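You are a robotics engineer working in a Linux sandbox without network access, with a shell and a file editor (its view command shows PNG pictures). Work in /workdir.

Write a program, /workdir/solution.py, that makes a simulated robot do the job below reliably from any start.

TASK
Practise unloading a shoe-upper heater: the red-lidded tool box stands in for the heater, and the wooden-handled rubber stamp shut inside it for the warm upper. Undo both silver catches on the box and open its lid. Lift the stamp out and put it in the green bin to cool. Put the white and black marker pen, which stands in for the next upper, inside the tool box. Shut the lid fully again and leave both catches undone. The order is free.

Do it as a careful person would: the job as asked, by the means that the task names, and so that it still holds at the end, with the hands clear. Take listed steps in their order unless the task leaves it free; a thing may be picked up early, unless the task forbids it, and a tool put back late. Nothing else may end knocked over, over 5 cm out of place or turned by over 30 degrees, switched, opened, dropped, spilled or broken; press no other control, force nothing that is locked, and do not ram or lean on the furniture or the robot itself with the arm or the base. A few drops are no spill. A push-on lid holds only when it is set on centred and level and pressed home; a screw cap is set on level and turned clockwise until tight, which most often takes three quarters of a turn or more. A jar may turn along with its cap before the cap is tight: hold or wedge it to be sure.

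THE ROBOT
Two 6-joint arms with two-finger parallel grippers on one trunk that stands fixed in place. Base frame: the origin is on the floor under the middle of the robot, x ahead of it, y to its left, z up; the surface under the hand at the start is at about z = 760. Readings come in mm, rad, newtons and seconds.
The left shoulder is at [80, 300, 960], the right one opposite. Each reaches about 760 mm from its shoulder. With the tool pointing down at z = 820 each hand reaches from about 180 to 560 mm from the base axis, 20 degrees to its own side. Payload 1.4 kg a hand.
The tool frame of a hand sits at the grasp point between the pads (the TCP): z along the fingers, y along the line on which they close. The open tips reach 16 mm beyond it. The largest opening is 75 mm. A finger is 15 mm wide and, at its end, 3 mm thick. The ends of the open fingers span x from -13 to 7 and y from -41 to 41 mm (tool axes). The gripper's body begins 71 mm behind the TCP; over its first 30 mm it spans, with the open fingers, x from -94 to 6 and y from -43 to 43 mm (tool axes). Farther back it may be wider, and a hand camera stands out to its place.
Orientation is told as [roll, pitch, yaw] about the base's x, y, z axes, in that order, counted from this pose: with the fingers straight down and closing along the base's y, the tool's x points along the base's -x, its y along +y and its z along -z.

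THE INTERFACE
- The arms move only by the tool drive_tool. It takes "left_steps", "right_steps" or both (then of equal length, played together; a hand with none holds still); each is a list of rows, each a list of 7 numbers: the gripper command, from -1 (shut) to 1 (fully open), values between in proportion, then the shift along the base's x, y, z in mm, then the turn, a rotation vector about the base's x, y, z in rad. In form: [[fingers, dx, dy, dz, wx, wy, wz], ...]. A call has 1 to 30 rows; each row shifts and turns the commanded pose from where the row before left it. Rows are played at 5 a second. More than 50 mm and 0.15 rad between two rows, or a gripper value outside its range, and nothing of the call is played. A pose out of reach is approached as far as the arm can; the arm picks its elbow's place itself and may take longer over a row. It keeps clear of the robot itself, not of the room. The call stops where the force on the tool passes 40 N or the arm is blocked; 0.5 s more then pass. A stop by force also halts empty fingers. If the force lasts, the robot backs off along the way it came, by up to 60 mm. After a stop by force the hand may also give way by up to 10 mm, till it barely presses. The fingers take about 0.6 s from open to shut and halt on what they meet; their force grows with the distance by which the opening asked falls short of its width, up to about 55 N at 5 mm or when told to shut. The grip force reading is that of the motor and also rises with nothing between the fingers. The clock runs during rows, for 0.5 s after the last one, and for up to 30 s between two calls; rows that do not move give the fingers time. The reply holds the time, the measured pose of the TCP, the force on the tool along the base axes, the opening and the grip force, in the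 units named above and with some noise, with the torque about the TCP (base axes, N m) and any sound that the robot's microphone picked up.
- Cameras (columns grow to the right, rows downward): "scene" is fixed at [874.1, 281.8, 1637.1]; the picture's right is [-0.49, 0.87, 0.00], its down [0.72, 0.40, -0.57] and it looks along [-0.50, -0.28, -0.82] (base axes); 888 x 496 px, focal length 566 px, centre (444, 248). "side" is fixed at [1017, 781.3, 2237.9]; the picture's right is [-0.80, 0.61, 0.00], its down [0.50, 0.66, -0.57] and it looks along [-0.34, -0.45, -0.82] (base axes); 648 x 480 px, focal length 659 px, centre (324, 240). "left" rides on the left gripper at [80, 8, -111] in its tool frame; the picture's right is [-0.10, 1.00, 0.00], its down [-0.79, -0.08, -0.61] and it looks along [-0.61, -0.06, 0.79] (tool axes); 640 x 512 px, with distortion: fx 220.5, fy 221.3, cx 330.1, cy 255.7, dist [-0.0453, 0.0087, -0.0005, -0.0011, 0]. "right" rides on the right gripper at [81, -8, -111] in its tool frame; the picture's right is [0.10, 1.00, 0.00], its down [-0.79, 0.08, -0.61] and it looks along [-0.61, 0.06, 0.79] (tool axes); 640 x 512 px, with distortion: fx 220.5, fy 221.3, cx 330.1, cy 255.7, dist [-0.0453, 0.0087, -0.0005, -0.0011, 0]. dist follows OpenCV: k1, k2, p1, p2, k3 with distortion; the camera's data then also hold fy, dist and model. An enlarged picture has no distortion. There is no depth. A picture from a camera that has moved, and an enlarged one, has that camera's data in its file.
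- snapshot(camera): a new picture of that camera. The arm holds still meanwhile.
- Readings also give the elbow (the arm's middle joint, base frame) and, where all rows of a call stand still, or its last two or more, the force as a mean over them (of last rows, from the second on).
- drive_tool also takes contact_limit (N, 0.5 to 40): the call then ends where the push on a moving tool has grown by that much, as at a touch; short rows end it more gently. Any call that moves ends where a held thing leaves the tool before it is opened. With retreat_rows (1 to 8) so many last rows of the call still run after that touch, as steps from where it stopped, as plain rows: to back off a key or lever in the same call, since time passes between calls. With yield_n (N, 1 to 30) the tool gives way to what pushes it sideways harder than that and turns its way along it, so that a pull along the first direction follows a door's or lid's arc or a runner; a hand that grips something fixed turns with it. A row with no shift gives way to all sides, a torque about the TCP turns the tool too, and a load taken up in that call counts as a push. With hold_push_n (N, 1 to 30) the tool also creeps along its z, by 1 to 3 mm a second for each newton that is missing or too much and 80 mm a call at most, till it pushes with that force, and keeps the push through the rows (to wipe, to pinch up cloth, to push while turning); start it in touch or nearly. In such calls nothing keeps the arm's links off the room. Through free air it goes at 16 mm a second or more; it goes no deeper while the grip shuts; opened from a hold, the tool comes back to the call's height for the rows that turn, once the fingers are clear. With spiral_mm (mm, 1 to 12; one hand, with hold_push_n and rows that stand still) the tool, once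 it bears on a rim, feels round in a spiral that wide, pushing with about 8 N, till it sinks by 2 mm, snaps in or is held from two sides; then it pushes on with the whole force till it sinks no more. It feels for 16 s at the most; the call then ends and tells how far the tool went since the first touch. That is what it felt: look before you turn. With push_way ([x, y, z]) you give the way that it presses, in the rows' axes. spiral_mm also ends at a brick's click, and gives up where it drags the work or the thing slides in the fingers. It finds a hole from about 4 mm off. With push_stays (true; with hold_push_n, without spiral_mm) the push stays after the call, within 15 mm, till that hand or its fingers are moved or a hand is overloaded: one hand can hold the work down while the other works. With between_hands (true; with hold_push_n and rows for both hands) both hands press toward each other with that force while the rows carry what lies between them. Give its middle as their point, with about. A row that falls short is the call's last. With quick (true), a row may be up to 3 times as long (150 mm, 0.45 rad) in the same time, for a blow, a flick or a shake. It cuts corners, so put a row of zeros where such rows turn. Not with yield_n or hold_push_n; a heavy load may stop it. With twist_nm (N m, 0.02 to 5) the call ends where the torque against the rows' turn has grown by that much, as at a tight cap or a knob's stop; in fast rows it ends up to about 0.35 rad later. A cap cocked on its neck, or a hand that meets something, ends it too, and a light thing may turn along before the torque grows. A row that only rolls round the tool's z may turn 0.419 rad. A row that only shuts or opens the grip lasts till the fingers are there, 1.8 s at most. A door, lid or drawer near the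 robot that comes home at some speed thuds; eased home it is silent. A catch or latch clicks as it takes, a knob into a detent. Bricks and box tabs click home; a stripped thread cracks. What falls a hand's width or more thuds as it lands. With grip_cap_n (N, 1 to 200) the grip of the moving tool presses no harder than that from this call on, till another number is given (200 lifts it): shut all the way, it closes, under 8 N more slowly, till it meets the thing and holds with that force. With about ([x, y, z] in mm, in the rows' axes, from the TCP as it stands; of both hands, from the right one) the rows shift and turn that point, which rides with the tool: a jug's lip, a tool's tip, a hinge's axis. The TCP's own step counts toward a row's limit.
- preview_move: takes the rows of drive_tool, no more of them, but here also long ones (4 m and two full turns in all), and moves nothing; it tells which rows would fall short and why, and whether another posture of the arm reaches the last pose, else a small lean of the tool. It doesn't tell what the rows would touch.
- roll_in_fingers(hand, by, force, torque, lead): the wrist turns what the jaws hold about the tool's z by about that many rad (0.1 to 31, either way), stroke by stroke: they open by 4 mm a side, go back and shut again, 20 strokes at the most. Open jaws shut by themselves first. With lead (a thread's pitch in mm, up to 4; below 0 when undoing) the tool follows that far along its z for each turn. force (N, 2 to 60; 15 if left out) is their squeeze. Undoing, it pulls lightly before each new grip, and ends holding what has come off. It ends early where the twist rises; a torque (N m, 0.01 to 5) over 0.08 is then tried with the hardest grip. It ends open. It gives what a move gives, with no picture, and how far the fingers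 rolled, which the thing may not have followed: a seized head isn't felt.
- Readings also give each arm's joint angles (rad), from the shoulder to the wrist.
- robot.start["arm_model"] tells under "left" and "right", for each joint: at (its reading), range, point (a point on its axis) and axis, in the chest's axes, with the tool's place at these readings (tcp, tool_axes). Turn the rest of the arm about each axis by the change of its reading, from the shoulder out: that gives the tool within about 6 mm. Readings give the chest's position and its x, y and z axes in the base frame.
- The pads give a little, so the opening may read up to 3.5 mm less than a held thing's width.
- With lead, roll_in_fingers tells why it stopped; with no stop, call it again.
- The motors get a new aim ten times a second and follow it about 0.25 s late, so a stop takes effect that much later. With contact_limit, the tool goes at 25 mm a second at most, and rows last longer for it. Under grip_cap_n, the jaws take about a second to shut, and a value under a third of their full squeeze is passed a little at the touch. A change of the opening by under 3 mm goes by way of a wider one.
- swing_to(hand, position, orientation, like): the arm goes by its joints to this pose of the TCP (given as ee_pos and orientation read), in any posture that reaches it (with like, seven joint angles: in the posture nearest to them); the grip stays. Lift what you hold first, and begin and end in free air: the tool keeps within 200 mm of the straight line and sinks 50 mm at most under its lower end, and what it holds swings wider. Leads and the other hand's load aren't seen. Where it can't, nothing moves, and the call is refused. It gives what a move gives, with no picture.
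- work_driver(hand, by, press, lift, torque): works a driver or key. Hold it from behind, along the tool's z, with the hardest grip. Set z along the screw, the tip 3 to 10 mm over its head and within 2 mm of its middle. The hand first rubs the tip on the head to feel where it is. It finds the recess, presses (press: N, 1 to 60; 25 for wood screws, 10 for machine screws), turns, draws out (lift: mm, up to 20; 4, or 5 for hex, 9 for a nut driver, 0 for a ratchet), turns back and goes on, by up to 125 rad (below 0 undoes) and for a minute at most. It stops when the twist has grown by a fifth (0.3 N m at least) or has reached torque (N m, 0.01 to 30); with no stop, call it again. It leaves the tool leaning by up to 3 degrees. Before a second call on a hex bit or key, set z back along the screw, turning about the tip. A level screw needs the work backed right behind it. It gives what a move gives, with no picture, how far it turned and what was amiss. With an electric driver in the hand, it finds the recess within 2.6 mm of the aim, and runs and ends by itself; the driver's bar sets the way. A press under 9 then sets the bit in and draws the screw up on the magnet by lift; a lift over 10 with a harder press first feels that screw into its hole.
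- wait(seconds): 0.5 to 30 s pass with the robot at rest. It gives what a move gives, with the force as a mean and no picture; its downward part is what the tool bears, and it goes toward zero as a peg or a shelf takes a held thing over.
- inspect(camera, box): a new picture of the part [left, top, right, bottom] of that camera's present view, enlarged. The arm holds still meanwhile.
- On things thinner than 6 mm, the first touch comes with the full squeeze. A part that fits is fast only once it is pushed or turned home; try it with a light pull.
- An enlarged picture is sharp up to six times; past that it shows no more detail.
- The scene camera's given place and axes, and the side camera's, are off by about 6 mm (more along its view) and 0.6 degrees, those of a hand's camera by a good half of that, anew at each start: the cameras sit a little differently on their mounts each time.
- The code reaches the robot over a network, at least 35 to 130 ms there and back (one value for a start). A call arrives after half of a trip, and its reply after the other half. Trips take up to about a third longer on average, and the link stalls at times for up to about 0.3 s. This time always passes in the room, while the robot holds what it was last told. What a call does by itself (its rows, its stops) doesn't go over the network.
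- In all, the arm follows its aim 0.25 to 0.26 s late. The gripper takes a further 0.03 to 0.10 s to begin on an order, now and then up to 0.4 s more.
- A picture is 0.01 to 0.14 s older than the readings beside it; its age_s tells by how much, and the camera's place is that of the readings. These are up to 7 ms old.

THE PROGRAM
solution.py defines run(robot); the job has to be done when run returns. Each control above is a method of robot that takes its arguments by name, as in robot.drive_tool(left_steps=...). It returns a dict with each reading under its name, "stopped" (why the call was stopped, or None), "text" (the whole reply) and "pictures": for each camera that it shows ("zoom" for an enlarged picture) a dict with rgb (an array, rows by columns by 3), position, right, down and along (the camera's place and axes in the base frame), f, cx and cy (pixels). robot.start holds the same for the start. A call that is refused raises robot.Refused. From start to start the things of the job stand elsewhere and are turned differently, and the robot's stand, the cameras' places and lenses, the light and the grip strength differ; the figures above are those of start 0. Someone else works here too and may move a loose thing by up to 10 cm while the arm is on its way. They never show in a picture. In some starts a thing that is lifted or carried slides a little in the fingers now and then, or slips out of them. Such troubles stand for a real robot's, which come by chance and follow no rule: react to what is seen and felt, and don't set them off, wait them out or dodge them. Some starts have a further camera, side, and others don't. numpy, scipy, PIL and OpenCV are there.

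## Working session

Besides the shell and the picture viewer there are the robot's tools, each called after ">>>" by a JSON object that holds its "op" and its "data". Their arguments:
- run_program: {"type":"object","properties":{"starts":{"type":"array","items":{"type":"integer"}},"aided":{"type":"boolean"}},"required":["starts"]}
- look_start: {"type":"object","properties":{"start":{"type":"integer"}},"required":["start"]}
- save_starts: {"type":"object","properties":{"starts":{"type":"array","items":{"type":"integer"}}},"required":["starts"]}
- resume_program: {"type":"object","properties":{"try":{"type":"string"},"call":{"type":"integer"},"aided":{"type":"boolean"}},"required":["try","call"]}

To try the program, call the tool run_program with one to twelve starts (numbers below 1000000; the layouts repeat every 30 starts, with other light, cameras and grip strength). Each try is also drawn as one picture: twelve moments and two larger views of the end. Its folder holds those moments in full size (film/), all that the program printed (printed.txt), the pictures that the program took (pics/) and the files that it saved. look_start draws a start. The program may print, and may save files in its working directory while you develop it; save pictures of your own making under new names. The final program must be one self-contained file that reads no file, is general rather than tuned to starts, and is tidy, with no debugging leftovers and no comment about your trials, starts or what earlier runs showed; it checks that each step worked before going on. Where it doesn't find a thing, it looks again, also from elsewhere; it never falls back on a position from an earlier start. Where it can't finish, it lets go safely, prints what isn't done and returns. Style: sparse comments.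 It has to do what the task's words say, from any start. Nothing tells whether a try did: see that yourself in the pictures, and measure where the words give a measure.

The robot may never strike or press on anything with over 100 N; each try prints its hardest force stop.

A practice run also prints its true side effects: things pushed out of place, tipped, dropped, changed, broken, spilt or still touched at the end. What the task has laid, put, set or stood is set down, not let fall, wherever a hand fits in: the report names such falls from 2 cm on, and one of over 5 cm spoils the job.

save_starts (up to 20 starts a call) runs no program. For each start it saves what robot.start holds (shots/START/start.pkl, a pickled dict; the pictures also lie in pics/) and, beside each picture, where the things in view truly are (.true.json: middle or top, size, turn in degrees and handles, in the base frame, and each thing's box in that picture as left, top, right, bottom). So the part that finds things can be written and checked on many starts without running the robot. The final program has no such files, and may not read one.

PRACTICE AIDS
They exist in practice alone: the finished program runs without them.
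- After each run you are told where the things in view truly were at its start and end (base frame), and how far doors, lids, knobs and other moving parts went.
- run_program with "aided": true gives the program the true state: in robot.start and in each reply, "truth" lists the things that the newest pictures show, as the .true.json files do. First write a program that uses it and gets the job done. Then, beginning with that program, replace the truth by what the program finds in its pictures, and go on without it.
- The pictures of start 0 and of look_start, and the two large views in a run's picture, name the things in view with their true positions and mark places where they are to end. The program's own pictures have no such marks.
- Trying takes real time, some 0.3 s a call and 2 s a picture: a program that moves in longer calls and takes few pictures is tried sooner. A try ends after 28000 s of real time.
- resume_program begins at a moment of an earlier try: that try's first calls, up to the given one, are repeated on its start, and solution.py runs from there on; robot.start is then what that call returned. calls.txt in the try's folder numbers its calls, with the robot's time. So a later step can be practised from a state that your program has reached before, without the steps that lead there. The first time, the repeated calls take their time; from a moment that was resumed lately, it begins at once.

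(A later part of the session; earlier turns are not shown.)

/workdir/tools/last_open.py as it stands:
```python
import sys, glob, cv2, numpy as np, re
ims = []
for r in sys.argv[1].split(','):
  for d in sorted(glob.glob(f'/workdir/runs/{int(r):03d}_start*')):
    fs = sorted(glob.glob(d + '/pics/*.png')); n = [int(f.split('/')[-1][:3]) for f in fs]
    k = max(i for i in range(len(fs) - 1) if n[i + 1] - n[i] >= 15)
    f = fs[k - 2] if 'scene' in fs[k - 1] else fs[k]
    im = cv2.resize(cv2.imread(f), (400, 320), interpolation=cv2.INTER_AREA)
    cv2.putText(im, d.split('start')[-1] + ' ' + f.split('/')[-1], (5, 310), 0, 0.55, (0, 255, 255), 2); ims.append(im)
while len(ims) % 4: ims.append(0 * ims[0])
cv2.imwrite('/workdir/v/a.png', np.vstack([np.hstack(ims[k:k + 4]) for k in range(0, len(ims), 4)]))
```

View /workdir/v/a.png

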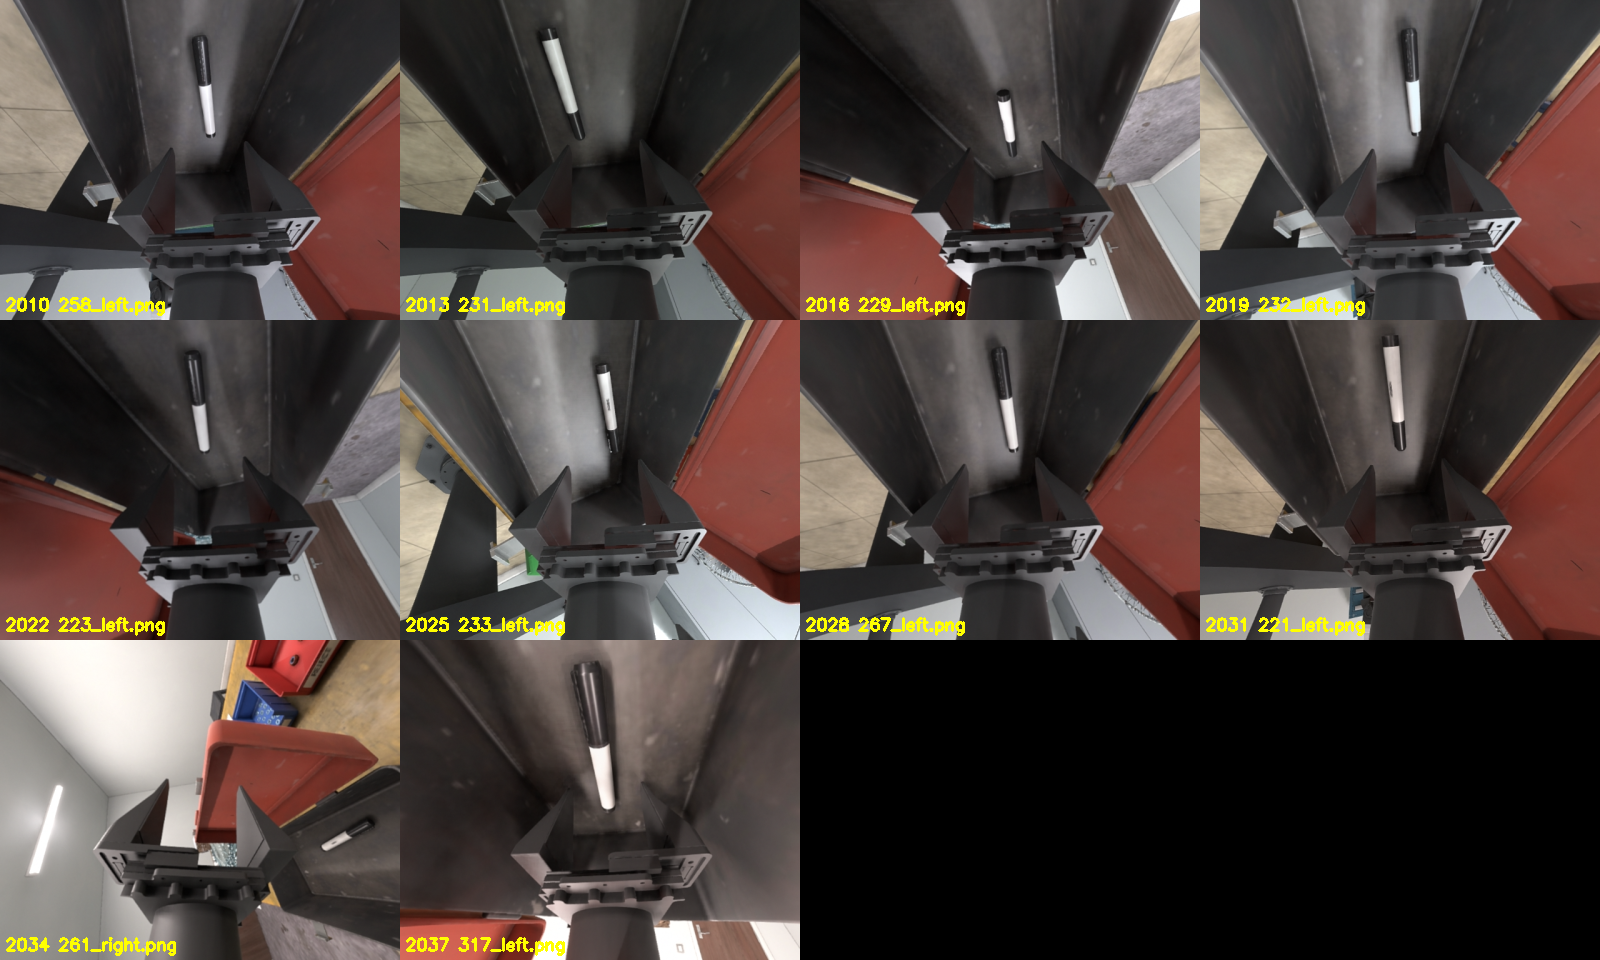

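>>> {"op": "run_program", "data": {"starts": [2011,2014,2017,2020,2023,2026,2029,2032,2035,2038]}}

```text
start 2011: the program ran to its end; ended at 549 s after 296 calls; force stops 0; side effects: none; picture: runs/049_start2011/film.png
truly, at the start (base frame, mm): left tool box catch middle [574.0, 220.0, 880.0], turned to 0.1 degrees (shut 0.0, open 80.0); right tool box catch middle [416.0, 62.0, 880.0], turned to 0.1 degrees (shut 0.0, open 80.0); tool box lid middle [575.0, 62.0, 927.0], turned to -0.0 degrees (shut 0.0, open 105.0); rubber stamp middle [541.0, 25.0, 803.0], turned -135.0 degrees; counting bin middle [304.0, -107.0, 795.0], turned -14.0 degrees; marker pen middle [588.0, -157.0, 769.0], turned -138.0 degrees; tool box middle [575.0, 62.0, 821.0], turned -135.0 degrees; ink pad middle [438.0, -368.0, 768.0], turned -135.0 degrees; battery fan speed dial middle [582.0, -469.0, 807.0], turned to 0.0 degrees (shut 0.0, open 120.0); paper packing slip middle [161.0, -210.0, 760.0], its own corners [[173.0, -120.0, 761.0], [72.0, -228.0, 760.0], [148.0, -300.0, 760.0], [249.0, -192.0, 761.0]], 100% lying open; battery fan middle [576.0, -539.0, 959.0], turned 175.0 degrees; battery fan vanes middle [579.0, -497.0, 1025.0], turned to 0.0 degrees (shut 0.0, open 180.0); reject bin middle [732.0, -414.0, 805.0], turned -135.0 degrees; rusty small nut middle [728.0, -438.0, 769.0], turned -90.0 degrees; small washer middle [778.0, -273.0, 765.0], turned -106.0 degrees; small washer middle [788.0, -302.0, 765.0], turned -113.0 degrees
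truly, at the end (base frame, mm): left tool box catch middle [564.0, 232.0, 854.0], turned to 80.0 degrees (shut 0.0, open 80.0); right tool box catch middle [404.0, 74.0, 854.0], turned to 80.0 degrees (shut 0.0, open 80.0); tool box lid middle [572.0, 64.0, 927.0], turned to -0.0 degrees (shut 0.0, open 105.0); rubber stamp middle [305.0, -108.0, 803.0], turned -131.0 degrees; counting bin middle [304.0, -107.0, 795.0], turned -14.0 degrees; tool box middle [572.0, 64.0, 821.0], turned -135.0 degrees; battery fan vanes middle [579.0, -497.0, 1025.0], turned to 0.0 degrees (shut 0.0, open 180.0); ink pad middle [438.0, -368.0, 768.0], turned -135.0 degrees; battery fan middle [576.0, -539.0, 959.0], turned 175.0 degrees; paper packing slip middle [161.0, -210.0, 760.0], its own corners [[173.0, -120.0, 761.0], [72.0, -228.0, 760.0], [148.0, -300.0, 760.0], [249.0, -192.0, 761.0]], 100% lying open; battery fan speed dial middle [582.0, -469.0, 807.0], turned to 0.0 degrees (shut 0.0, open 120.0)
truly, parts that move: left tool box catch turns from 0 (shut) to 80 (open) degrees: 0.1 at the start, 0.1 to 80 on the way, 80 at the end; right tool box catch turns from 0 (shut) to 80 (open) degrees: 0.1 at the start, 0 to 80 on the way, 80 at the end; tool box lid turns from 0 (shut) to 105 (open) degrees: -0 at the start, -0 to 105 on the way, -0 at the end; battery fan speed dial turns from 0 (shut) to 120 (open) degrees: 0 at the start, 0 to 0 on the way, 0 at the end; battery fan vanes turns from 0 (shut) to 180 (open) degrees: 0 at the start, 0 to 0 on the way, 0 at the end

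start 2014: the program ran to its end; ended at 408 s after 253 calls; force stops 0; side effects: none; picture: runs/049_start2014/film.png
truly, at the start (base frame, mm): left tool box catch middle [500.0, 212.0, 880.0], turned to 0.1 degrees (shut 0.0, open 80.0); right tool box catch middle [500.0, -12.0, 880.0], turned to 0.1 degrees (shut 0.0, open 80.0); tool box lid middle [613.0, 100.0, 927.0], turned to -0.0 degrees (shut 0.0, open 105.0); counting bin middle [514.0, -222.0, 795.0], turned -16.0 degrees; marker pen middle [717.0, -194.0, 769.0], turned 87.0 degrees; tool box middle [612.0, 100.0, 821.0], turned -90.0 degrees; paper packing slip middle [512.0, -385.0, 760.0], its own corners [[457.0, -313.0, 761.0], [462.0, -461.0, 760.0], [567.0, -457.0, 760.0], [562.0, -309.0, 761.0]], 100% lying open; washer middle [706.0, 467.0, 772.0], turned 11.0 degrees; washer middle [683.0, 514.0, 772.0], turned -119.0 degrees; washer middle [717.0, 499.0, 770.0], turned -127.0 degrees; washer middle [741.0, 467.0, 771.0], turned 115.0 degrees; washer middle [709.0, 522.0, 772.0], turned 106.0 degrees; washer middle [694.0, 558.0, 770.0], turned -50.0 degrees; washer middle [763.0, 453.0, 772.0], turned -67.0 degrees; washer middle [748.0, 494.0, 768.0], turned -146.0 degrees; washer middle [771.0, 462.0, 774.0], turned 63.0 degrees
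truly, at the end (base frame, mm): left tool box catch middle [478.0, 212.0, 854.0], turned to 80.0 degrees (shut 0.0, open 80.0); right tool box catch middle [481.0, -12.0, 854.0], turned to 80.0 degrees (shut 0.0, open 80.0); tool box lid middle [605.0, 101.0, 927.0], turned to -0.0 degrees (shut 0.0, open 105.0); rubber stamp middle [511.0, -222.0, 803.0], turned -107.0 degrees; counting bin middle [512.0, -223.0, 795.0], turned -17.0 degrees; tool box middle [605.0, 101.0, 821.0], turned -89.0 degrees; paper packing slip middle [512.0, -385.0, 760.0], its own corners [[457.0, -313.0, 761.0], [462.0, -461.0, 760.0], [567.0, -457.0, 760.0], [562.0, -309.0, 761.0]], 100% lying open
truly, parts that move: left tool box catch turns from 0 (shut) to 80 (open) degrees: 0.1 at the start, -0 to 80 on the way, 80 at the end; right tool box catch turns from 0 (shut) to 80 (open) degrees: 0.1 at the start, 0.1 to 80 on the way, 80 at the end; tool box lid turns from 0 (shut) to 105 (open) degrees: -0 at the start, -0 to 105 on the way, -0 at the end; battery fan vanes turns from 0 (shut) to 180 (open) degrees: 0 at the start, 0 to 0 on the way, 0 at the end; battery fan speed dial turns from 0 (shut) to 120 (open) degrees: 0 at the start, 0 to 0 on the way, 0 at the end

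start 2017: the program ran to its end; ended at 459 s after 258 calls; force stops 1, the hardest at 40 N; side effects: none; picture: runs/049_start2017/film.png
truly, at the start (base frame, mm): left tool box catch middle [610.0, 185.0, 880.0], turned to 0.1 degrees (shut 0.0, open 80.0); right tool box catch middle [451.0, 27.0, 880.0], turned to 0.1 degrees (shut 0.0, open 80.0); tool box lid middle [610.0, 26.0, 927.0], turned to -0.0 degrees (shut 0.0, open 105.0); counting bin middle [359.0, -151.0, 795.0], turned 138.0 degrees; marker pen middle [581.0, -238.0, 769.0], turned 36.0 degrees; tool box middle [610.0, 27.0, 821.0], turned -135.0 degrees; ink pad middle [474.0, -403.0, 768.0], turned -135.0 degrees; paper packing slip middle [196.0, -245.0, 760.0], its own corners [[208.0, -155.0, 761.0], [107.0, -264.0, 760.0], [184.0, -335.0, 760.0], [285.0, -227.0, 761.0]], 100% lying open; battery fan speed dial middle [617.0, -504.0, 807.0], turned to 0.0 degrees (shut 0.0, open 120.0); battery fan middle [611.0, -574.0, 959.0], turned 175.0 degrees; battery fan vanes middle [615.0, -533.0, 1025.0], turned to 0.0 degrees (shut 0.0, open 180.0); reject bin middle [767.0, -449.0, 805.0], turned -135.0 degrees; rusty small nut middle [764.0, -474.0, 769.0], turned -90.0 degrees; small washer middle [814.0, -309.0, 765.0], turned -106.0 degrees; small washer middle [823.0, -338.0, 765.0], turned -113.0 degrees; small washer middle [826.0, -289.0, 766.0], turned -81.0 degrees
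truly, at the end (base frame, mm): left tool box catch middle [611.0, 187.0, 854.0], turned to 80.0 degrees (shut 0.0, open 80.0); right tool box catch middle [454.0, 27.0, 854.0], turned to 80.0 degrees (shut 0.0, open 80.0); tool box lid middle [622.0, 19.0, 927.0], turned to -0.0 degrees (shut 0.0, open 105.0); rubber stamp middle [353.0, -150.0, 803.0], turned -85.0 degrees; counting bin middle [359.0, -151.0, 795.0], turned 138.0 degrees; tool box middle [622.0, 19.0, 821.0], turned -134.0 degrees; battery fan vanes middle [615.0, -533.0, 1025.0], turned to 0.0 degrees (shut 0.0, open 180.0); ink pad middle [474.0, -403.0, 768.0], turned -135.0 degrees; paper packing slip middle [196.0, -245.0, 760.0], its own corners [[208.0, -155.0, 761.0], [107.0, -264.0, 760.0], [184.0, -335.0, 760.0], [285.0, -227.0, 761.0]], 100% lying open; battery fan middle [611.0, -574.0, 959.0], turned 175.0 degrees; battery fan speed dial middle [617.0, -504.0, 807.0], turned to 0.0 degrees (shut 0.0, open 120.0)
truly, parts that move: left tool box catch turns from 0 (shut) to 80 (open) degrees: 0.1 at the start, -0 to 80 on the way, 80 at the end; right tool box catch turns from 0 (shut) to 80 (open) degrees: 0.1 at the start, 0 to 80 on the way, 80 at the end; tool box lid turns from 0 (shut) to 105 (open) degrees: -0 at the start, -0 to 105 on the way, -0 at the end; battery fan speed dial turns from 0 (shut) to 120 (open) degrees: 0 at the start, 0 to 0 on the way, 0 at the end; battery fan vanes turns from 0 (shut) to 180 (open) degrees: 0 at the start, 0 to 0 on the way, 0 at the end

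start 2020: the program ran to its end; ended at 544 s after 306 calls; force stops 0; side effects: none; picture: runs/049_start2020/film.png
truly, at the start (base frame, mm): left tool box catch middle [574.0, 291.0, 880.0], turned to 0.1 degrees (shut 0.0, open 80.0); right tool box catch middle [416.0, 133.0, 880.0], turned to 0.1 degrees (shut 0.0, open 80.0); tool box lid middle [575.0, 132.0, 927.0], turned to -0.0 degrees (shut 0.0, open 105.0); rubber stamp middle [541.0, 95.0, 803.0], turned -135.0 degrees; counting bin middle [351.0, -58.0, 795.0], turned -118.0 degrees; marker pen middle [604.0, -117.0, 769.0], turned -142.0 degrees; tool box middle [575.0, 133.0, 821.0], turned -135.0 degrees; ink pad middle [438.0, -297.0, 768.0], turned -135.0 degrees; battery fan speed dial middle [582.0, -398.0, 807.0], turned to 0.0 degrees (shut 0.0, open 120.0); battery fan middle [576.0, -468.0, 959.0], turned 175.0 degrees; battery fan vanes middle [579.0, -427.0, 1025.0], turned to 0.0 degrees (shut 0.0, open 180.0); paper packing slip middle [161.0, -139.0, 760.0], its own corners [[173.0, -49.0, 761.0], [72.0, -158.0, 760.0], [148.0, -229.0, 760.0], [249.0, -121.0, 761.0]], 100% lying open; reject bin middle [732.0, -343.0, 805.0], turned -135.0 degrees; rusty small nut middle [728.0, -368.0, 769.0], turned -90.0 degrees; small washer middle [788.0, -232.0, 765.0], turned -113.0 degrees; small washer middle [807.0, -221.0, 766.0], turned -105.0 degrees
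truly, at the end (base frame, mm): left tool box catch middle [560.0, 304.0, 854.0], turned to 80.0 degrees (shut 0.0, open 80.0); right tool box catch middle [401.0, 147.0, 854.0], turned to 80.0 degrees (shut 0.0, open 80.0); tool box lid middle [569.0, 136.0, 927.0], turned to -0.0 degrees (shut 0.0, open 105.0); rubber stamp middle [351.0, -61.0, 803.0], turned -121.0 degrees; counting bin middle [351.0, -58.0, 795.0], turned -118.0 degrees; tool box middle [568.0, 136.0, 821.0], turned -135.0 degrees; battery fan vanes middle [579.0, -427.0, 1025.0], turned to 0.0 degrees (shut 0.0, open 180.0); ink pad middle [438.0, -297.0, 768.0], turned -135.0 degrees; battery fan middle [576.0, -468.0, 959.0], turned 175.0 degrees; battery fan speed dial middle [582.0, -398.0, 807.0], turned to 0.0 degrees (shut 0.0, open 120.0); paper packing slip middle [161.0, -139.0, 760.0], its own corners [[173.0, -49.0, 761.0], [72.0, -158.0, 760.0], [148.0, -229.0, 760.0], [249.0, -121.0, 761.0]], 100% lying open
truly, parts that move: left tool box catch turns from 0 (shut) to 80 (open) degrees: 0.1 at the start, 0 to 80 on the way, 80 at the end; right tool box catch turns from 0 (shut) to 80 (open) degrees: 0.1 at the start, -0 to 80 on the way, 80 at the end; tool box lid turns from 0 (shut) to 105 (open) degrees: -0 at the start, -0 to 105 on the way, -0 at the end; battery fan speed dial turns from 0 (shut) to 120 (open) degrees: 0 at the start, 0 to 0 on the way, 0 at the end; battery fan vanes turns from 0 (shut) to 180 (open) degrees: 0 at the start, 0 to 0 on the way, 0 at the end

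start 2023: the program ran to its end; ended at 441 s after 257 calls; force stops 0; side effects: none; picture: runs/049_start2023/film.png
truly, at the start (base frame, mm): left tool box catch middle [504.0, 220.0, 880.0], turned to 0.1 degrees (shut 0.0, open 80.0); right tool box catch middle [345.0, 62.0, 880.0], turned to 0.1 degrees (shut 0.0, open 80.0); tool box lid middle [504.0, 62.0, 927.0], turned to -0.0 degrees (shut 0.0, open 105.0); counting bin middle [291.0, -165.0, 795.0], turned -57.0 degrees; marker pen middle [506.0, -213.0, 769.0], turned 51.0 degrees; tool box middle [504.0, 62.0, 821.0], turned -135.0 degrees; ink pad middle [368.0, -368.0, 768.0], turned -135.0 degrees; battery fan speed dial middle [511.0, -469.0, 807.0], turned to 0.0 degrees (shut 0.0, open 120.0); battery fan middle [505.0, -539.0, 959.0], turned 175.0 degrees; battery fan vanes middle [509.0, -497.0, 1025.0], turned to 0.0 degrees (shut 0.0, open 180.0); reject bin middle [661.0, -414.0, 805.0], turned -135.0 degrees; rusty small nut middle [658.0, -438.0, 769.0], turned -90.0 degrees; small washer middle [708.0, -273.0, 765.0], turned -106.0 degrees; small washer middle [717.0, -302.0, 765.0], turned -113.0 degrees; paper packing slip middle [90.0, -210.0, 760.0], its own corners [[102.0, -120.0, 761.0], [1.0, -228.0, 760.0], [78.0, -300.0, 760.0], [179.0, -192.0, 761.0]], 100% lying open; small washer middle [736.0, -292.0, 766.0], turned -105.0 degrees
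truly, at the end (base frame, mm): left tool box catch middle [482.0, 243.0, 854.0], turned to 80.0 degrees (shut 0.0, open 80.0); right tool box catch middle [325.0, 84.0, 854.0], turned to 80.0 degrees (shut 0.0, open 80.0); tool box lid middle [493.0, 75.0, 927.0], turned to -0.0 degrees (shut 0.0, open 105.0); rubber stamp middle [291.0, -172.0, 803.0], turned 21.0 degrees; counting bin middle [291.0, -165.0, 795.0], turned -57.0 degrees; tool box middle [493.0, 75.0, 821.0], turned -135.0 degrees; battery fan vanes middle [509.0, -497.0, 1025.0], turned to 0.0 degrees (shut 0.0, open 180.0); ink pad middle [368.0, -368.0, 768.0], turned -135.0 degrees; battery fan middle [505.0, -539.0, 959.0], turned 175.0 degrees; battery fan speed dial middle [511.0, -469.0, 807.0], turned to 0.0 degrees (shut 0.0, open 120.0); paper packing slip middle [90.0, -210.0, 760.0], its own corners [[102.0, -120.0, 761.0], [1.0, -228.0, 760.0], [78.0, -300.0, 760.0], [179.0, -192.0, 761.0]], 100% lying open; reject bin middle [661.0, -414.0, 805.0], turned -135.0 degrees
truly, parts that move: left tool box catch turns from 0 (shut) to 80 (open) degrees: 0.1 at the start, -0 to 80 on the way, 80 at the end; right tool box catch turns from 0 (shut) to 80 (open) degrees: 0.1 at the start, 0 to 80 on the way, 80 at the end; tool box lid turns from 0 (shut) to 105 (open) degrees: -0 at the start, -0 to 105 on the way, -0 at the end; battery fan speed dial turns from 0 (shut) to 120 (open) degrees: 0 at the start, 0 to 0 on the way, 0 at the end; battery fan vanes turns from 0 (shut) to 180 (open) degrees: 0 at the start, 0 to 0 on the way, 0 at the end

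start 2026: the program ran to its end; ended at 447 s after 271 calls; force stops 0; side effects: none; picture: runs/049_start2026/film.png
truly, at the start (base frame, mm): left tool box catch middle [539.0, 185.0, 880.0], turned to 0.1 degrees (shut 0.0, open 80.0); right tool box catch middle [381.0, 27.0, 880.0], turned to 0.1 degrees (shut 0.0, open 80.0); tool box lid middle [539.0, 26.0, 927.0], turned to -0.0 degrees (shut 0.0, open 105.0); counting bin middle [279.0, -191.0, 795.0], turned -132.0 degrees; marker pen middle [495.0, -296.0, 769.0], turned -112.0 degrees; tool box middle [539.0, 27.0, 821.0], turned -135.0 degrees; ink pad middle [403.0, -403.0, 768.0], turned -135.0 degrees; battery fan speed dial middle [547.0, -504.0, 807.0], turned to 0.0 degrees (shut 0.0, open 120.0); paper packing slip middle [125.0, -245.0, 760.0], its own corners [[137.0, -155.0, 761.0], [36.0, -264.0, 760.0], [113.0, -335.0, 760.0], [214.0, -227.0, 761.0]], 100% lying open; battery fan middle [541.0, -574.0, 959.0], turned 175.0 degrees; battery fan vanes middle [544.0, -533.0, 1025.0], turned to 0.0 degrees (shut 0.0, open 180.0); reject bin middle [697.0, -449.0, 805.0], turned -135.0 degrees; rusty small nut middle [693.0, -474.0, 769.0], turned -90.0 degrees; small washer middle [743.0, -309.0, 765.0], turned -106.0 degrees; small washer middle [753.0, -338.0, 765.0], turned -113.0 degrees; small washer middle [755.0, -289.0, 766.0], turned -81.0 degrees
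truly, at the end (base frame, mm): left tool box catch middle [524.0, 198.0, 854.0], turned to 80.0 degrees (shut 0.0, open 80.0); right tool box catch middle [367.0, 38.0, 854.0], turned to 80.0 degrees (shut 0.0, open 80.0); tool box lid middle [535.0, 30.0, 927.0], turned to -0.0 degrees (shut 0.0, open 105.0); rubber stamp middle [271.0, -191.0, 803.0], turned 170.0 degrees; counting bin middle [279.0, -191.0, 795.0], turned -132.0 degrees; tool box middle [535.0, 30.0, 821.0], turned -134.0 degrees; battery fan vanes middle [544.0, -533.0, 1025.0], turned to 0.0 degrees (shut 0.0, open 180.0); ink pad middle [403.0, -403.0, 768.0], turned -135.0 degrees; battery fan middle [541.0, -574.0, 959.0], turned 175.0 degrees; battery fan speed dial middle [547.0, -504.0, 807.0], turned to 0.0 degrees (shut 0.0, open 120.0); paper packing slip middle [125.0, -245.0, 760.0], its own corners [[137.0, -155.0, 761.0], [36.0, -264.0, 760.0], [113.0, -335.0, 760.0], [214.0, -227.0, 761.0]], 100% lying open
truly, parts that move: left tool box catch turns from 0 (shut) to 80 (open) degrees: 0.1 at the start, 0 to 80 on the way, 80 at the end; right tool box catch turns from 0 (shut) to 80 (open) degrees: 0.1 at the start, 0 to 80 on the way, 80 at the end; tool box lid turns from 0 (shut) to 105 (open) degrees: -0 at the start, -0 to 105 on the way, -0 at the end; battery fan speed dial turns from 0 (shut) to 120 (open) degrees: 0 at the start, 0 to 0 on the way, 0 at the end; battery fan vanes turns from 0 (shut) to 180 (open) degrees: 0 at the start, 0 to 0 on the way, 0 at the end

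start 2029: the program ran to its end; ended at 546 s after 299 calls; force stops 0; side effects: none; picture: runs/049_start2029/film.png
truly, at the start (base frame, mm): left tool box catch middle [610.0, 256.0, 880.0], turned to 0.1 degrees (shut 0.0, open 80.0); right tool box catch middle [451.0, 97.0, 880.0], turned to 0.1 degrees (shut 0.0, open 80.0); tool box lid middle [610.0, 97.0, 927.0], turned to -0.0 degrees (shut 0.0, open 105.0); rubber stamp middle [576.0, 60.0, 803.0], turned -135.0 degrees; counting bin middle [411.0, -110.0, 795.0], turned -132.0 degrees; marker pen middle [626.0, -182.0, 769.0], turned -5.0 degrees; tool box middle [610.0, 97.0, 821.0], turned -135.0 degrees; ink pad middle [474.0, -332.0, 768.0], turned -135.0 degrees; paper packing slip middle [196.0, -175.0, 760.0], its own corners [[208.0, -85.0, 761.0], [107.0, -193.0, 760.0], [184.0, -265.0, 760.0], [285.0, -156.0, 761.0]], 100% lying open; battery fan speed dial middle [617.0, -433.0, 807.0], turned to 0.0 degrees (shut 0.0, open 120.0); battery fan middle [611.0, -503.0, 959.0], turned 175.0 degrees; battery fan vanes middle [615.0, -462.0, 1025.0], turned to 0.0 degrees (shut 0.0, open 180.0); reject bin middle [767.0, -378.0, 805.0], turned -135.0 degrees; rusty small nut middle [764.0, -403.0, 769.0], turned -90.0 degrees; small washer middle [823.0, -267.0, 765.0], turned -113.0 degrees
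truly, at the end (base frame, mm): left tool box catch middle [599.0, 266.0, 854.0], turned to 80.0 degrees (shut 0.0, open 80.0); right tool box catch middle [440.0, 109.0, 854.0], turned to 80.0 degrees (shut 0.0, open 80.0); tool box lid middle [608.0, 98.0, 927.0], turned to -0.0 degrees (shut 0.0, open 105.0); rubber stamp middle [408.0, -112.0, 803.0], turned -163.0 degrees; counting bin middle [411.0, -110.0, 795.0], turned -132.0 degrees; tool box middle [608.0, 98.0, 821.0], turned -135.0 degrees; battery fan vanes middle [615.0, -462.0, 1025.0], turned to 0.0 degrees (shut 0.0, open 180.0); ink pad middle [474.0, -332.0, 768.0], turned -135.0 degrees; battery fan middle [611.0, -503.0, 959.0], turned 175.0 degrees; paper packing slip middle [196.0, -175.0, 760.0], its own corners [[208.0, -85.0, 761.0], [107.0, -193.0, 760.0], [184.0, -265.0, 760.0], [285.0, -156.0, 761.0]], 100% lying open; battery fan speed dial middle [617.0, -433.0, 807.0], turned to 0.0 degrees (shut 0.0, open 120.0)
truly, parts that move: left tool box catch turns from 0 (shut) to 80 (open) degrees: 0.1 at the start, 0 to 80 on the way, 80 at the end; right tool box catch turns from 0 (shut) to 80 (open) degrees: 0.1 at the start, 0 to 80 on the way, 80 at the end; tool box lid turns from 0 (shut) to 105 (open) degrees: -0 at the start, -0 to 105 on the way, -0 at the end; battery fan speed dial turns from 0 (shut) to 120 (open) degrees: 0 at the start, 0 to 0 on the way, 0 at the end; battery fan vanes turns from 0 (shut) to 180 (open) degrees: 0 at the start, 0 to 0 on the way, 0 at the end

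start 2032: the program ran to its end; ended at 406 s after 247 calls; force stops 0; side effects: none; picture: runs/049_start2032/film.png
truly, at the start (base frame, mm): left tool box catch middle [574.0, 291.0, 880.0], turned to 0.1 degrees (shut 0.0, open 80.0); right tool box catch middle [416.0, 133.0, 880.0], turned to 0.1 degrees (shut 0.0, open 80.0); tool box lid middle [575.0, 132.0, 927.0], turned to -0.0 degrees (shut 0.0, open 105.0); rubber stamp middle [541.0, 95.0, 803.0], turned -135.0 degrees; counting bin middle [353.0, -97.0, 795.0], turned 52.0 degrees; marker pen middle [562.0, -165.0, 769.0], turned -122.0 degrees; tool box middle [575.0, 133.0, 821.0], turned -135.0 degrees; ink pad middle [438.0, -297.0, 768.0], turned -135.0 degrees; battery fan speed dial middle [582.0, -398.0, 807.0], turned to 0.0 degrees (shut 0.0, open 120.0); battery fan middle [576.0, -468.0, 959.0], turned 175.0 degrees; battery fan vanes middle [579.0, -427.0, 1025.0], turned to 0.0 degrees (shut 0.0, open 180.0); paper packing slip middle [161.0, -139.0, 760.0], its own corners [[173.0, -49.0, 761.0], [72.0, -158.0, 760.0], [148.0, -229.0, 760.0], [249.0, -121.0, 761.0]], 100% lying open; reject bin middle [732.0, -343.0, 805.0], turned -135.0 degrees; rusty small nut middle [728.0, -368.0, 769.0], turned -90.0 degrees; rusty lock nut middle [746.0, -329.0, 770.0], turned -115.0 degrees; small washer middle [778.0, -202.0, 765.0], turned -106.0 degrees
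truly, at the end (base frame, mm): left tool box catch middle [556.0, 307.0, 854.0], turned to 79.8 degrees (shut 0.0, open 80.0); right tool box catch middle [398.0, 149.0, 854.0], turned to 80.0 degrees (shut 0.0, open 80.0); tool box lid middle [566.0, 139.0, 927.0], turned to -0.0 degrees (shut 0.0, open 105.0); rubber stamp middle [356.0, -98.0, 803.0], turned -164.0 degrees; counting bin middle [353.0, -97.0, 795.0], turned 52.0 degrees; tool box middle [566.0, 139.0, 821.0], turned -135.0 degrees; battery fan vanes middle [579.0, -427.0, 1025.0], turned to 0.0 degrees (shut 0.0, open 180.0); ink pad middle [438.0, -297.0, 768.0], turned -135.0 degrees; battery fan middle [576.0, -468.0, 959.0], turned 175.0 degrees; battery fan speed dial middle [582.0, -398.0, 807.0], turned to 0.0 degrees (shut 0.0, open 120.0); paper packing slip middle [161.0, -139.0, 760.0], its own corners [[173.0, -49.0, 761.0], [72.0, -158.0, 760.0], [148.0, -229.0, 760.0], [249.0, -121.0, 761.0]], 100% lying open
truly, parts that move: left tool box catch turns from 0 (shut) to 80 (open) degrees: 0.1 at the start, -0 to 79.8 on the way, 79.8 at the end; right tool box catch turns from 0 (shut) to 80 (open) degrees: 0.1 at the start, -0 to 80 on the way, 80 at the end; tool box lid turns from 0 (shut) to 105 (open) degrees: -0 at the start, -0 to 105 on the way, -0 at the end; battery fan speed dial turns from 0 (shut) to 120 (open) degrees: 0 at the start, 0 to 0 on the way, 0 at the end; battery fan vanes turns from 0 (shut) to 180 (open) degrees: 0 at the start, 0 to 0 on the way, 0 at the end

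start 2035: the program ran to its end; ended at 457 s after 268 calls; force stops 0; side effects: none; picture: runs/049_start2035/film.png
truly, at the start (base frame, mm): left tool box catch middle [574.0, 220.0, 880.0], turned to 0.1 degrees (shut 0.0, open 80.0); right tool box catch middle [416.0, 62.0, 880.0], turned to 0.1 degrees (shut 0.0, open 80.0); tool box lid middle [575.0, 62.0, 927.0], turned to -0.0 degrees (shut 0.0, open 105.0); rubber stamp middle [541.0, 25.0, 803.0], turned -135.0 degrees; counting bin middle [342.0, -166.0, 795.0], turned -131.0 degrees; marker pen middle [477.0, -256.0, 769.0], turned -70.0 degrees; tool box middle [575.0, 62.0, 821.0], turned -135.0 degrees; ink pad middle [438.0, -368.0, 768.0], turned -135.0 degrees; battery fan speed dial middle [582.0, -469.0, 807.0], turned to 0.0 degrees (shut 0.0, open 120.0); paper packing slip middle [161.0, -210.0, 760.0], its own corners [[173.0, -120.0, 761.0], [72.0, -228.0, 760.0], [148.0, -300.0, 760.0], [249.0, -192.0, 761.0]], 100% lying open; battery fan middle [576.0, -539.0, 959.0], turned 175.0 degrees; battery fan vanes middle [579.0, -497.0, 1025.0], turned to 0.0 degrees (shut 0.0, open 180.0); reject bin middle [732.0, -414.0, 805.0], turned -135.0 degrees; rusty small nut middle [728.0, -438.0, 769.0], turned -90.0 degrees; rusty lock nut middle [746.0, -400.0, 770.0], turned -115.0 degrees; small washer middle [778.0, -273.0, 765.0], turned -106.0 degrees
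truly, at the end (base frame, mm): left tool box catch middle [558.0, 236.0, 854.0], turned to 80.0 degrees (shut 0.0, open 80.0); right tool box catch middle [398.0, 79.0, 854.0], turned to 80.0 degrees (shut 0.0, open 80.0); tool box lid middle [566.0, 68.0, 927.0], turned to -0.0 degrees (shut 0.0, open 105.0); rubber stamp middle [342.0, -169.0, 803.0], turned -164.0 degrees; counting bin middle [342.0, -166.0, 795.0], turned -131.0 degrees; tool box middle [566.0, 68.0, 821.0], turned -136.0 degrees; battery fan vanes middle [579.0, -497.0, 1025.0], turned to 0.0 degrees (shut 0.0, open 180.0); ink pad middle [438.0, -368.0, 768.0], turned -135.0 degrees; battery fan middle [576.0, -539.0, 959.0], turned 175.0 degrees; battery fan speed dial middle [582.0, -469.0, 807.0], turned to 0.0 degrees (shut 0.0, open 120.0); paper packing slip middle [161.0, -210.0, 760.0], its own corners [[173.0, -120.0, 761.0], [72.0, -228.0, 760.0], [148.0, -300.0, 760.0], [249.0, -192.0, 761.0]], 100% lying open
truly, parts that move: left tool box catch turns from 0 (shut) to 80 (open) degrees: 0.1 at the start, 0 to 80 on the way, 80 at the end; right tool box catch turns from 0 (shut) to 80 (open) degrees: 0.1 at the start, 0 to 80 on the way, 80 at the end; tool box lid turns from 0 (shut) to 105 (open) degrees: -0 at the start, -0 to 105 on the way, -0 at the end; battery fan speed dial turns from 0 (shut) to 120 (open) degrees: 0 at the start, 0 to 0 on the way, 0 at the end; battery fan vanes turns from 0 (shut) to 180 (open) degrees: 0 at the start, 0 to 0 on the way, 0 at the end

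start 2038: the program ran to its end; ended at 553 s after 294 calls; force stops 0; side effects: none; picture: runs/049_start2038/film.png
truly, at the start (base frame, mm): left tool box catch middle [574.0, 150.0, 880.0], turned to 0.1 degrees (shut 0.0, open 80.0); right tool box catch middle [416.0, -9.0, 880.0], turned to 0.1 degrees (shut 0.0, open 80.0); tool box lid middle [575.0, -9.0, 927.0], turned to -0.0 degrees (shut 0.0, open 105.0); counting bin middle [292.0, -155.0, 795.0], turned 33.0 degrees; marker pen middle [597.0, -308.0, 769.0], turned 135.0 degrees; tool box middle [575.0, -9.0, 821.0], turned -135.0 degrees; ink pad middle [438.0, -438.0, 768.0], turned -135.0 degrees; paper packing slip middle [161.0, -281.0, 760.0], its own corners [[173.0, -191.0, 761.0], [72.0, -299.0, 760.0], [148.0, -371.0, 760.0], [249.0, -262.0, 761.0]], 100% lying open; battery fan speed dial middle [582.0, -540.0, 807.0], turned to 0.0 degrees (shut 0.0, open 120.0); battery fan vanes middle [579.0, -568.0, 1025.0], turned to 0.0 degrees (shut 0.0, open 180.0); battery fan middle [576.0, -609.0, 959.0], turned 175.0 degrees; reject bin middle [732.0, -484.0, 805.0], turned -135.0 degrees; rusty small nut middle [728.0, -509.0, 769.0], turned -90.0 degrees; small washer middle [788.0, -373.0, 765.0], turned -113.0 degrees; small washer middle [807.0, -362.0, 766.0], turned -105.0 degrees; small washer middle [810.0, -341.0, 765.0], turned -88.0 degrees
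truly, at the end (base frame, mm): left tool box catch middle [562.0, 161.0, 854.0], turned to 80.0 degrees (shut 0.0, open 80.0); right tool box catch middle [404.0, 3.0, 854.0], turned to 80.0 degrees (shut 0.0, open 80.0); tool box lid middle [572.0, -7.0, 927.0], turned to -0.0 degrees (shut 0.0, open 105.0); rubber stamp middle [294.0, -155.0, 803.0], turned 131.0 degrees; counting bin middle [292.0, -155.0, 795.0], turned 33.0 degrees; tool box middle [571.0, -7.0, 821.0], turned -135.0 degrees; battery fan vanes middle [579.0, -568.0, 1025.0], turned to 0.0 degrees (shut 0.0, open 180.0); ink pad middle [438.0, -438.0, 768.0], turned -135.0 degrees; paper packing slip middle [161.0, -281.0, 760.0], its own corners [[173.0, -191.0, 761.0], [72.0, -299.0, 760.0], [148.0, -371.0, 760.0], [249.0, -262.0, 761.0]], 100% lying open; battery fan middle [576.0, -609.0, 959.0], turned 175.0 degrees; battery fan speed dial middle [582.0, -540.0, 807.0], turned to 0.0 degrees (shut 0.0, open 120.0)
truly, parts that move: left tool box catch turns from 0 (shut) to 80 (open) degrees: 0.1 at the start, 0 to 80 on the way, 80 at the end; right tool box catch turns from 0 (shut) to 80 (open) degrees: 0.1 at the start, 0 to 80 on the way, 80 at the end; tool box lid turns from 0 (shut) to 105 (open) degrees: -0 at the start, -0 to 105 on the way, -0 at the end; battery fan speed dial turns from 0 (shut) to 120 (open) degrees: 0 at the start, 0 to 0 on the way, 0 at the end; battery fan vanes turns from 0 (shut) to 180 (open) degrees: 0 at the start, 0 to 0 on the way, 0 at the end
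```

```bash
cd /workdir && python3 tools/last_open.py 49; grep -n -B3 -A2 swing_to runs/049_start2017/calls.txt | cut -c1-60 | head -70; ls runs/049_start2017/pics | grep png | tr '\n' ' '
```

```text
1:1 0.8 s swing_to
2:2 1.7 s swing_to
3-3 1.8 s snapshot
4-4 1.9 s snapshot
--
38-38 65.5 s drive_tool
39-39 66.3 s drive_tool
40-40 67.2 s drive_tool
41:41 68.0 s swing_to
42-42 70.0 s drive_tool
43-43 71.9 s drive_tool
--
62-62 101.0 s drive_tool
63-63 101.8 s drive_tool
64-64 103.1 s drive_tool
65:65 103.9 s swing_to
66:66 104.8 s swing_to
67-67 106.6 s drive_tool
68-68 107.6 s drive_tool
000_left.png 000_right.png 000_scene.png 000_side.png 003_scene.png 004_side.png 005_scene.png 006_side.png 008_left.png 010_right.png 015_right.png 019_right.png 025_left.png 029_left.png 030_scene.png 031_side.png 034_scene.png 035_side.png 037_left.png 042_left.png 058_left.png 062_scene.png 063_side.png 065_left.png 070_left.png 088_left.png 093_scene.png 094_side.png 096_left.png 099_left.png 125_scene.png 126_side.png 128_left.png 133_left.png 134_scene.png 139_right.png 140_scene.png 144_right.png 145_scene.png 158_right.png 159_scene.png 162_right.png 163_scene.png 175_right.png 176_scene.png 179_right.png 180_scene.png 184_right.png 185_scene.png 197_right.png 205_left.png 219_left.png 220_scene.png 223_left.png 224_scene.png 234_left.png 235_scene.png 239_right.png 259_scene.png 261_right.png 269_scene.png 270_side.png 272_right.png 275_scene.png 276_side.png 278_left.png 280_scene.png 281_side.png 283_left.png 286_left.png 287_scene.png 288_side.png 
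```

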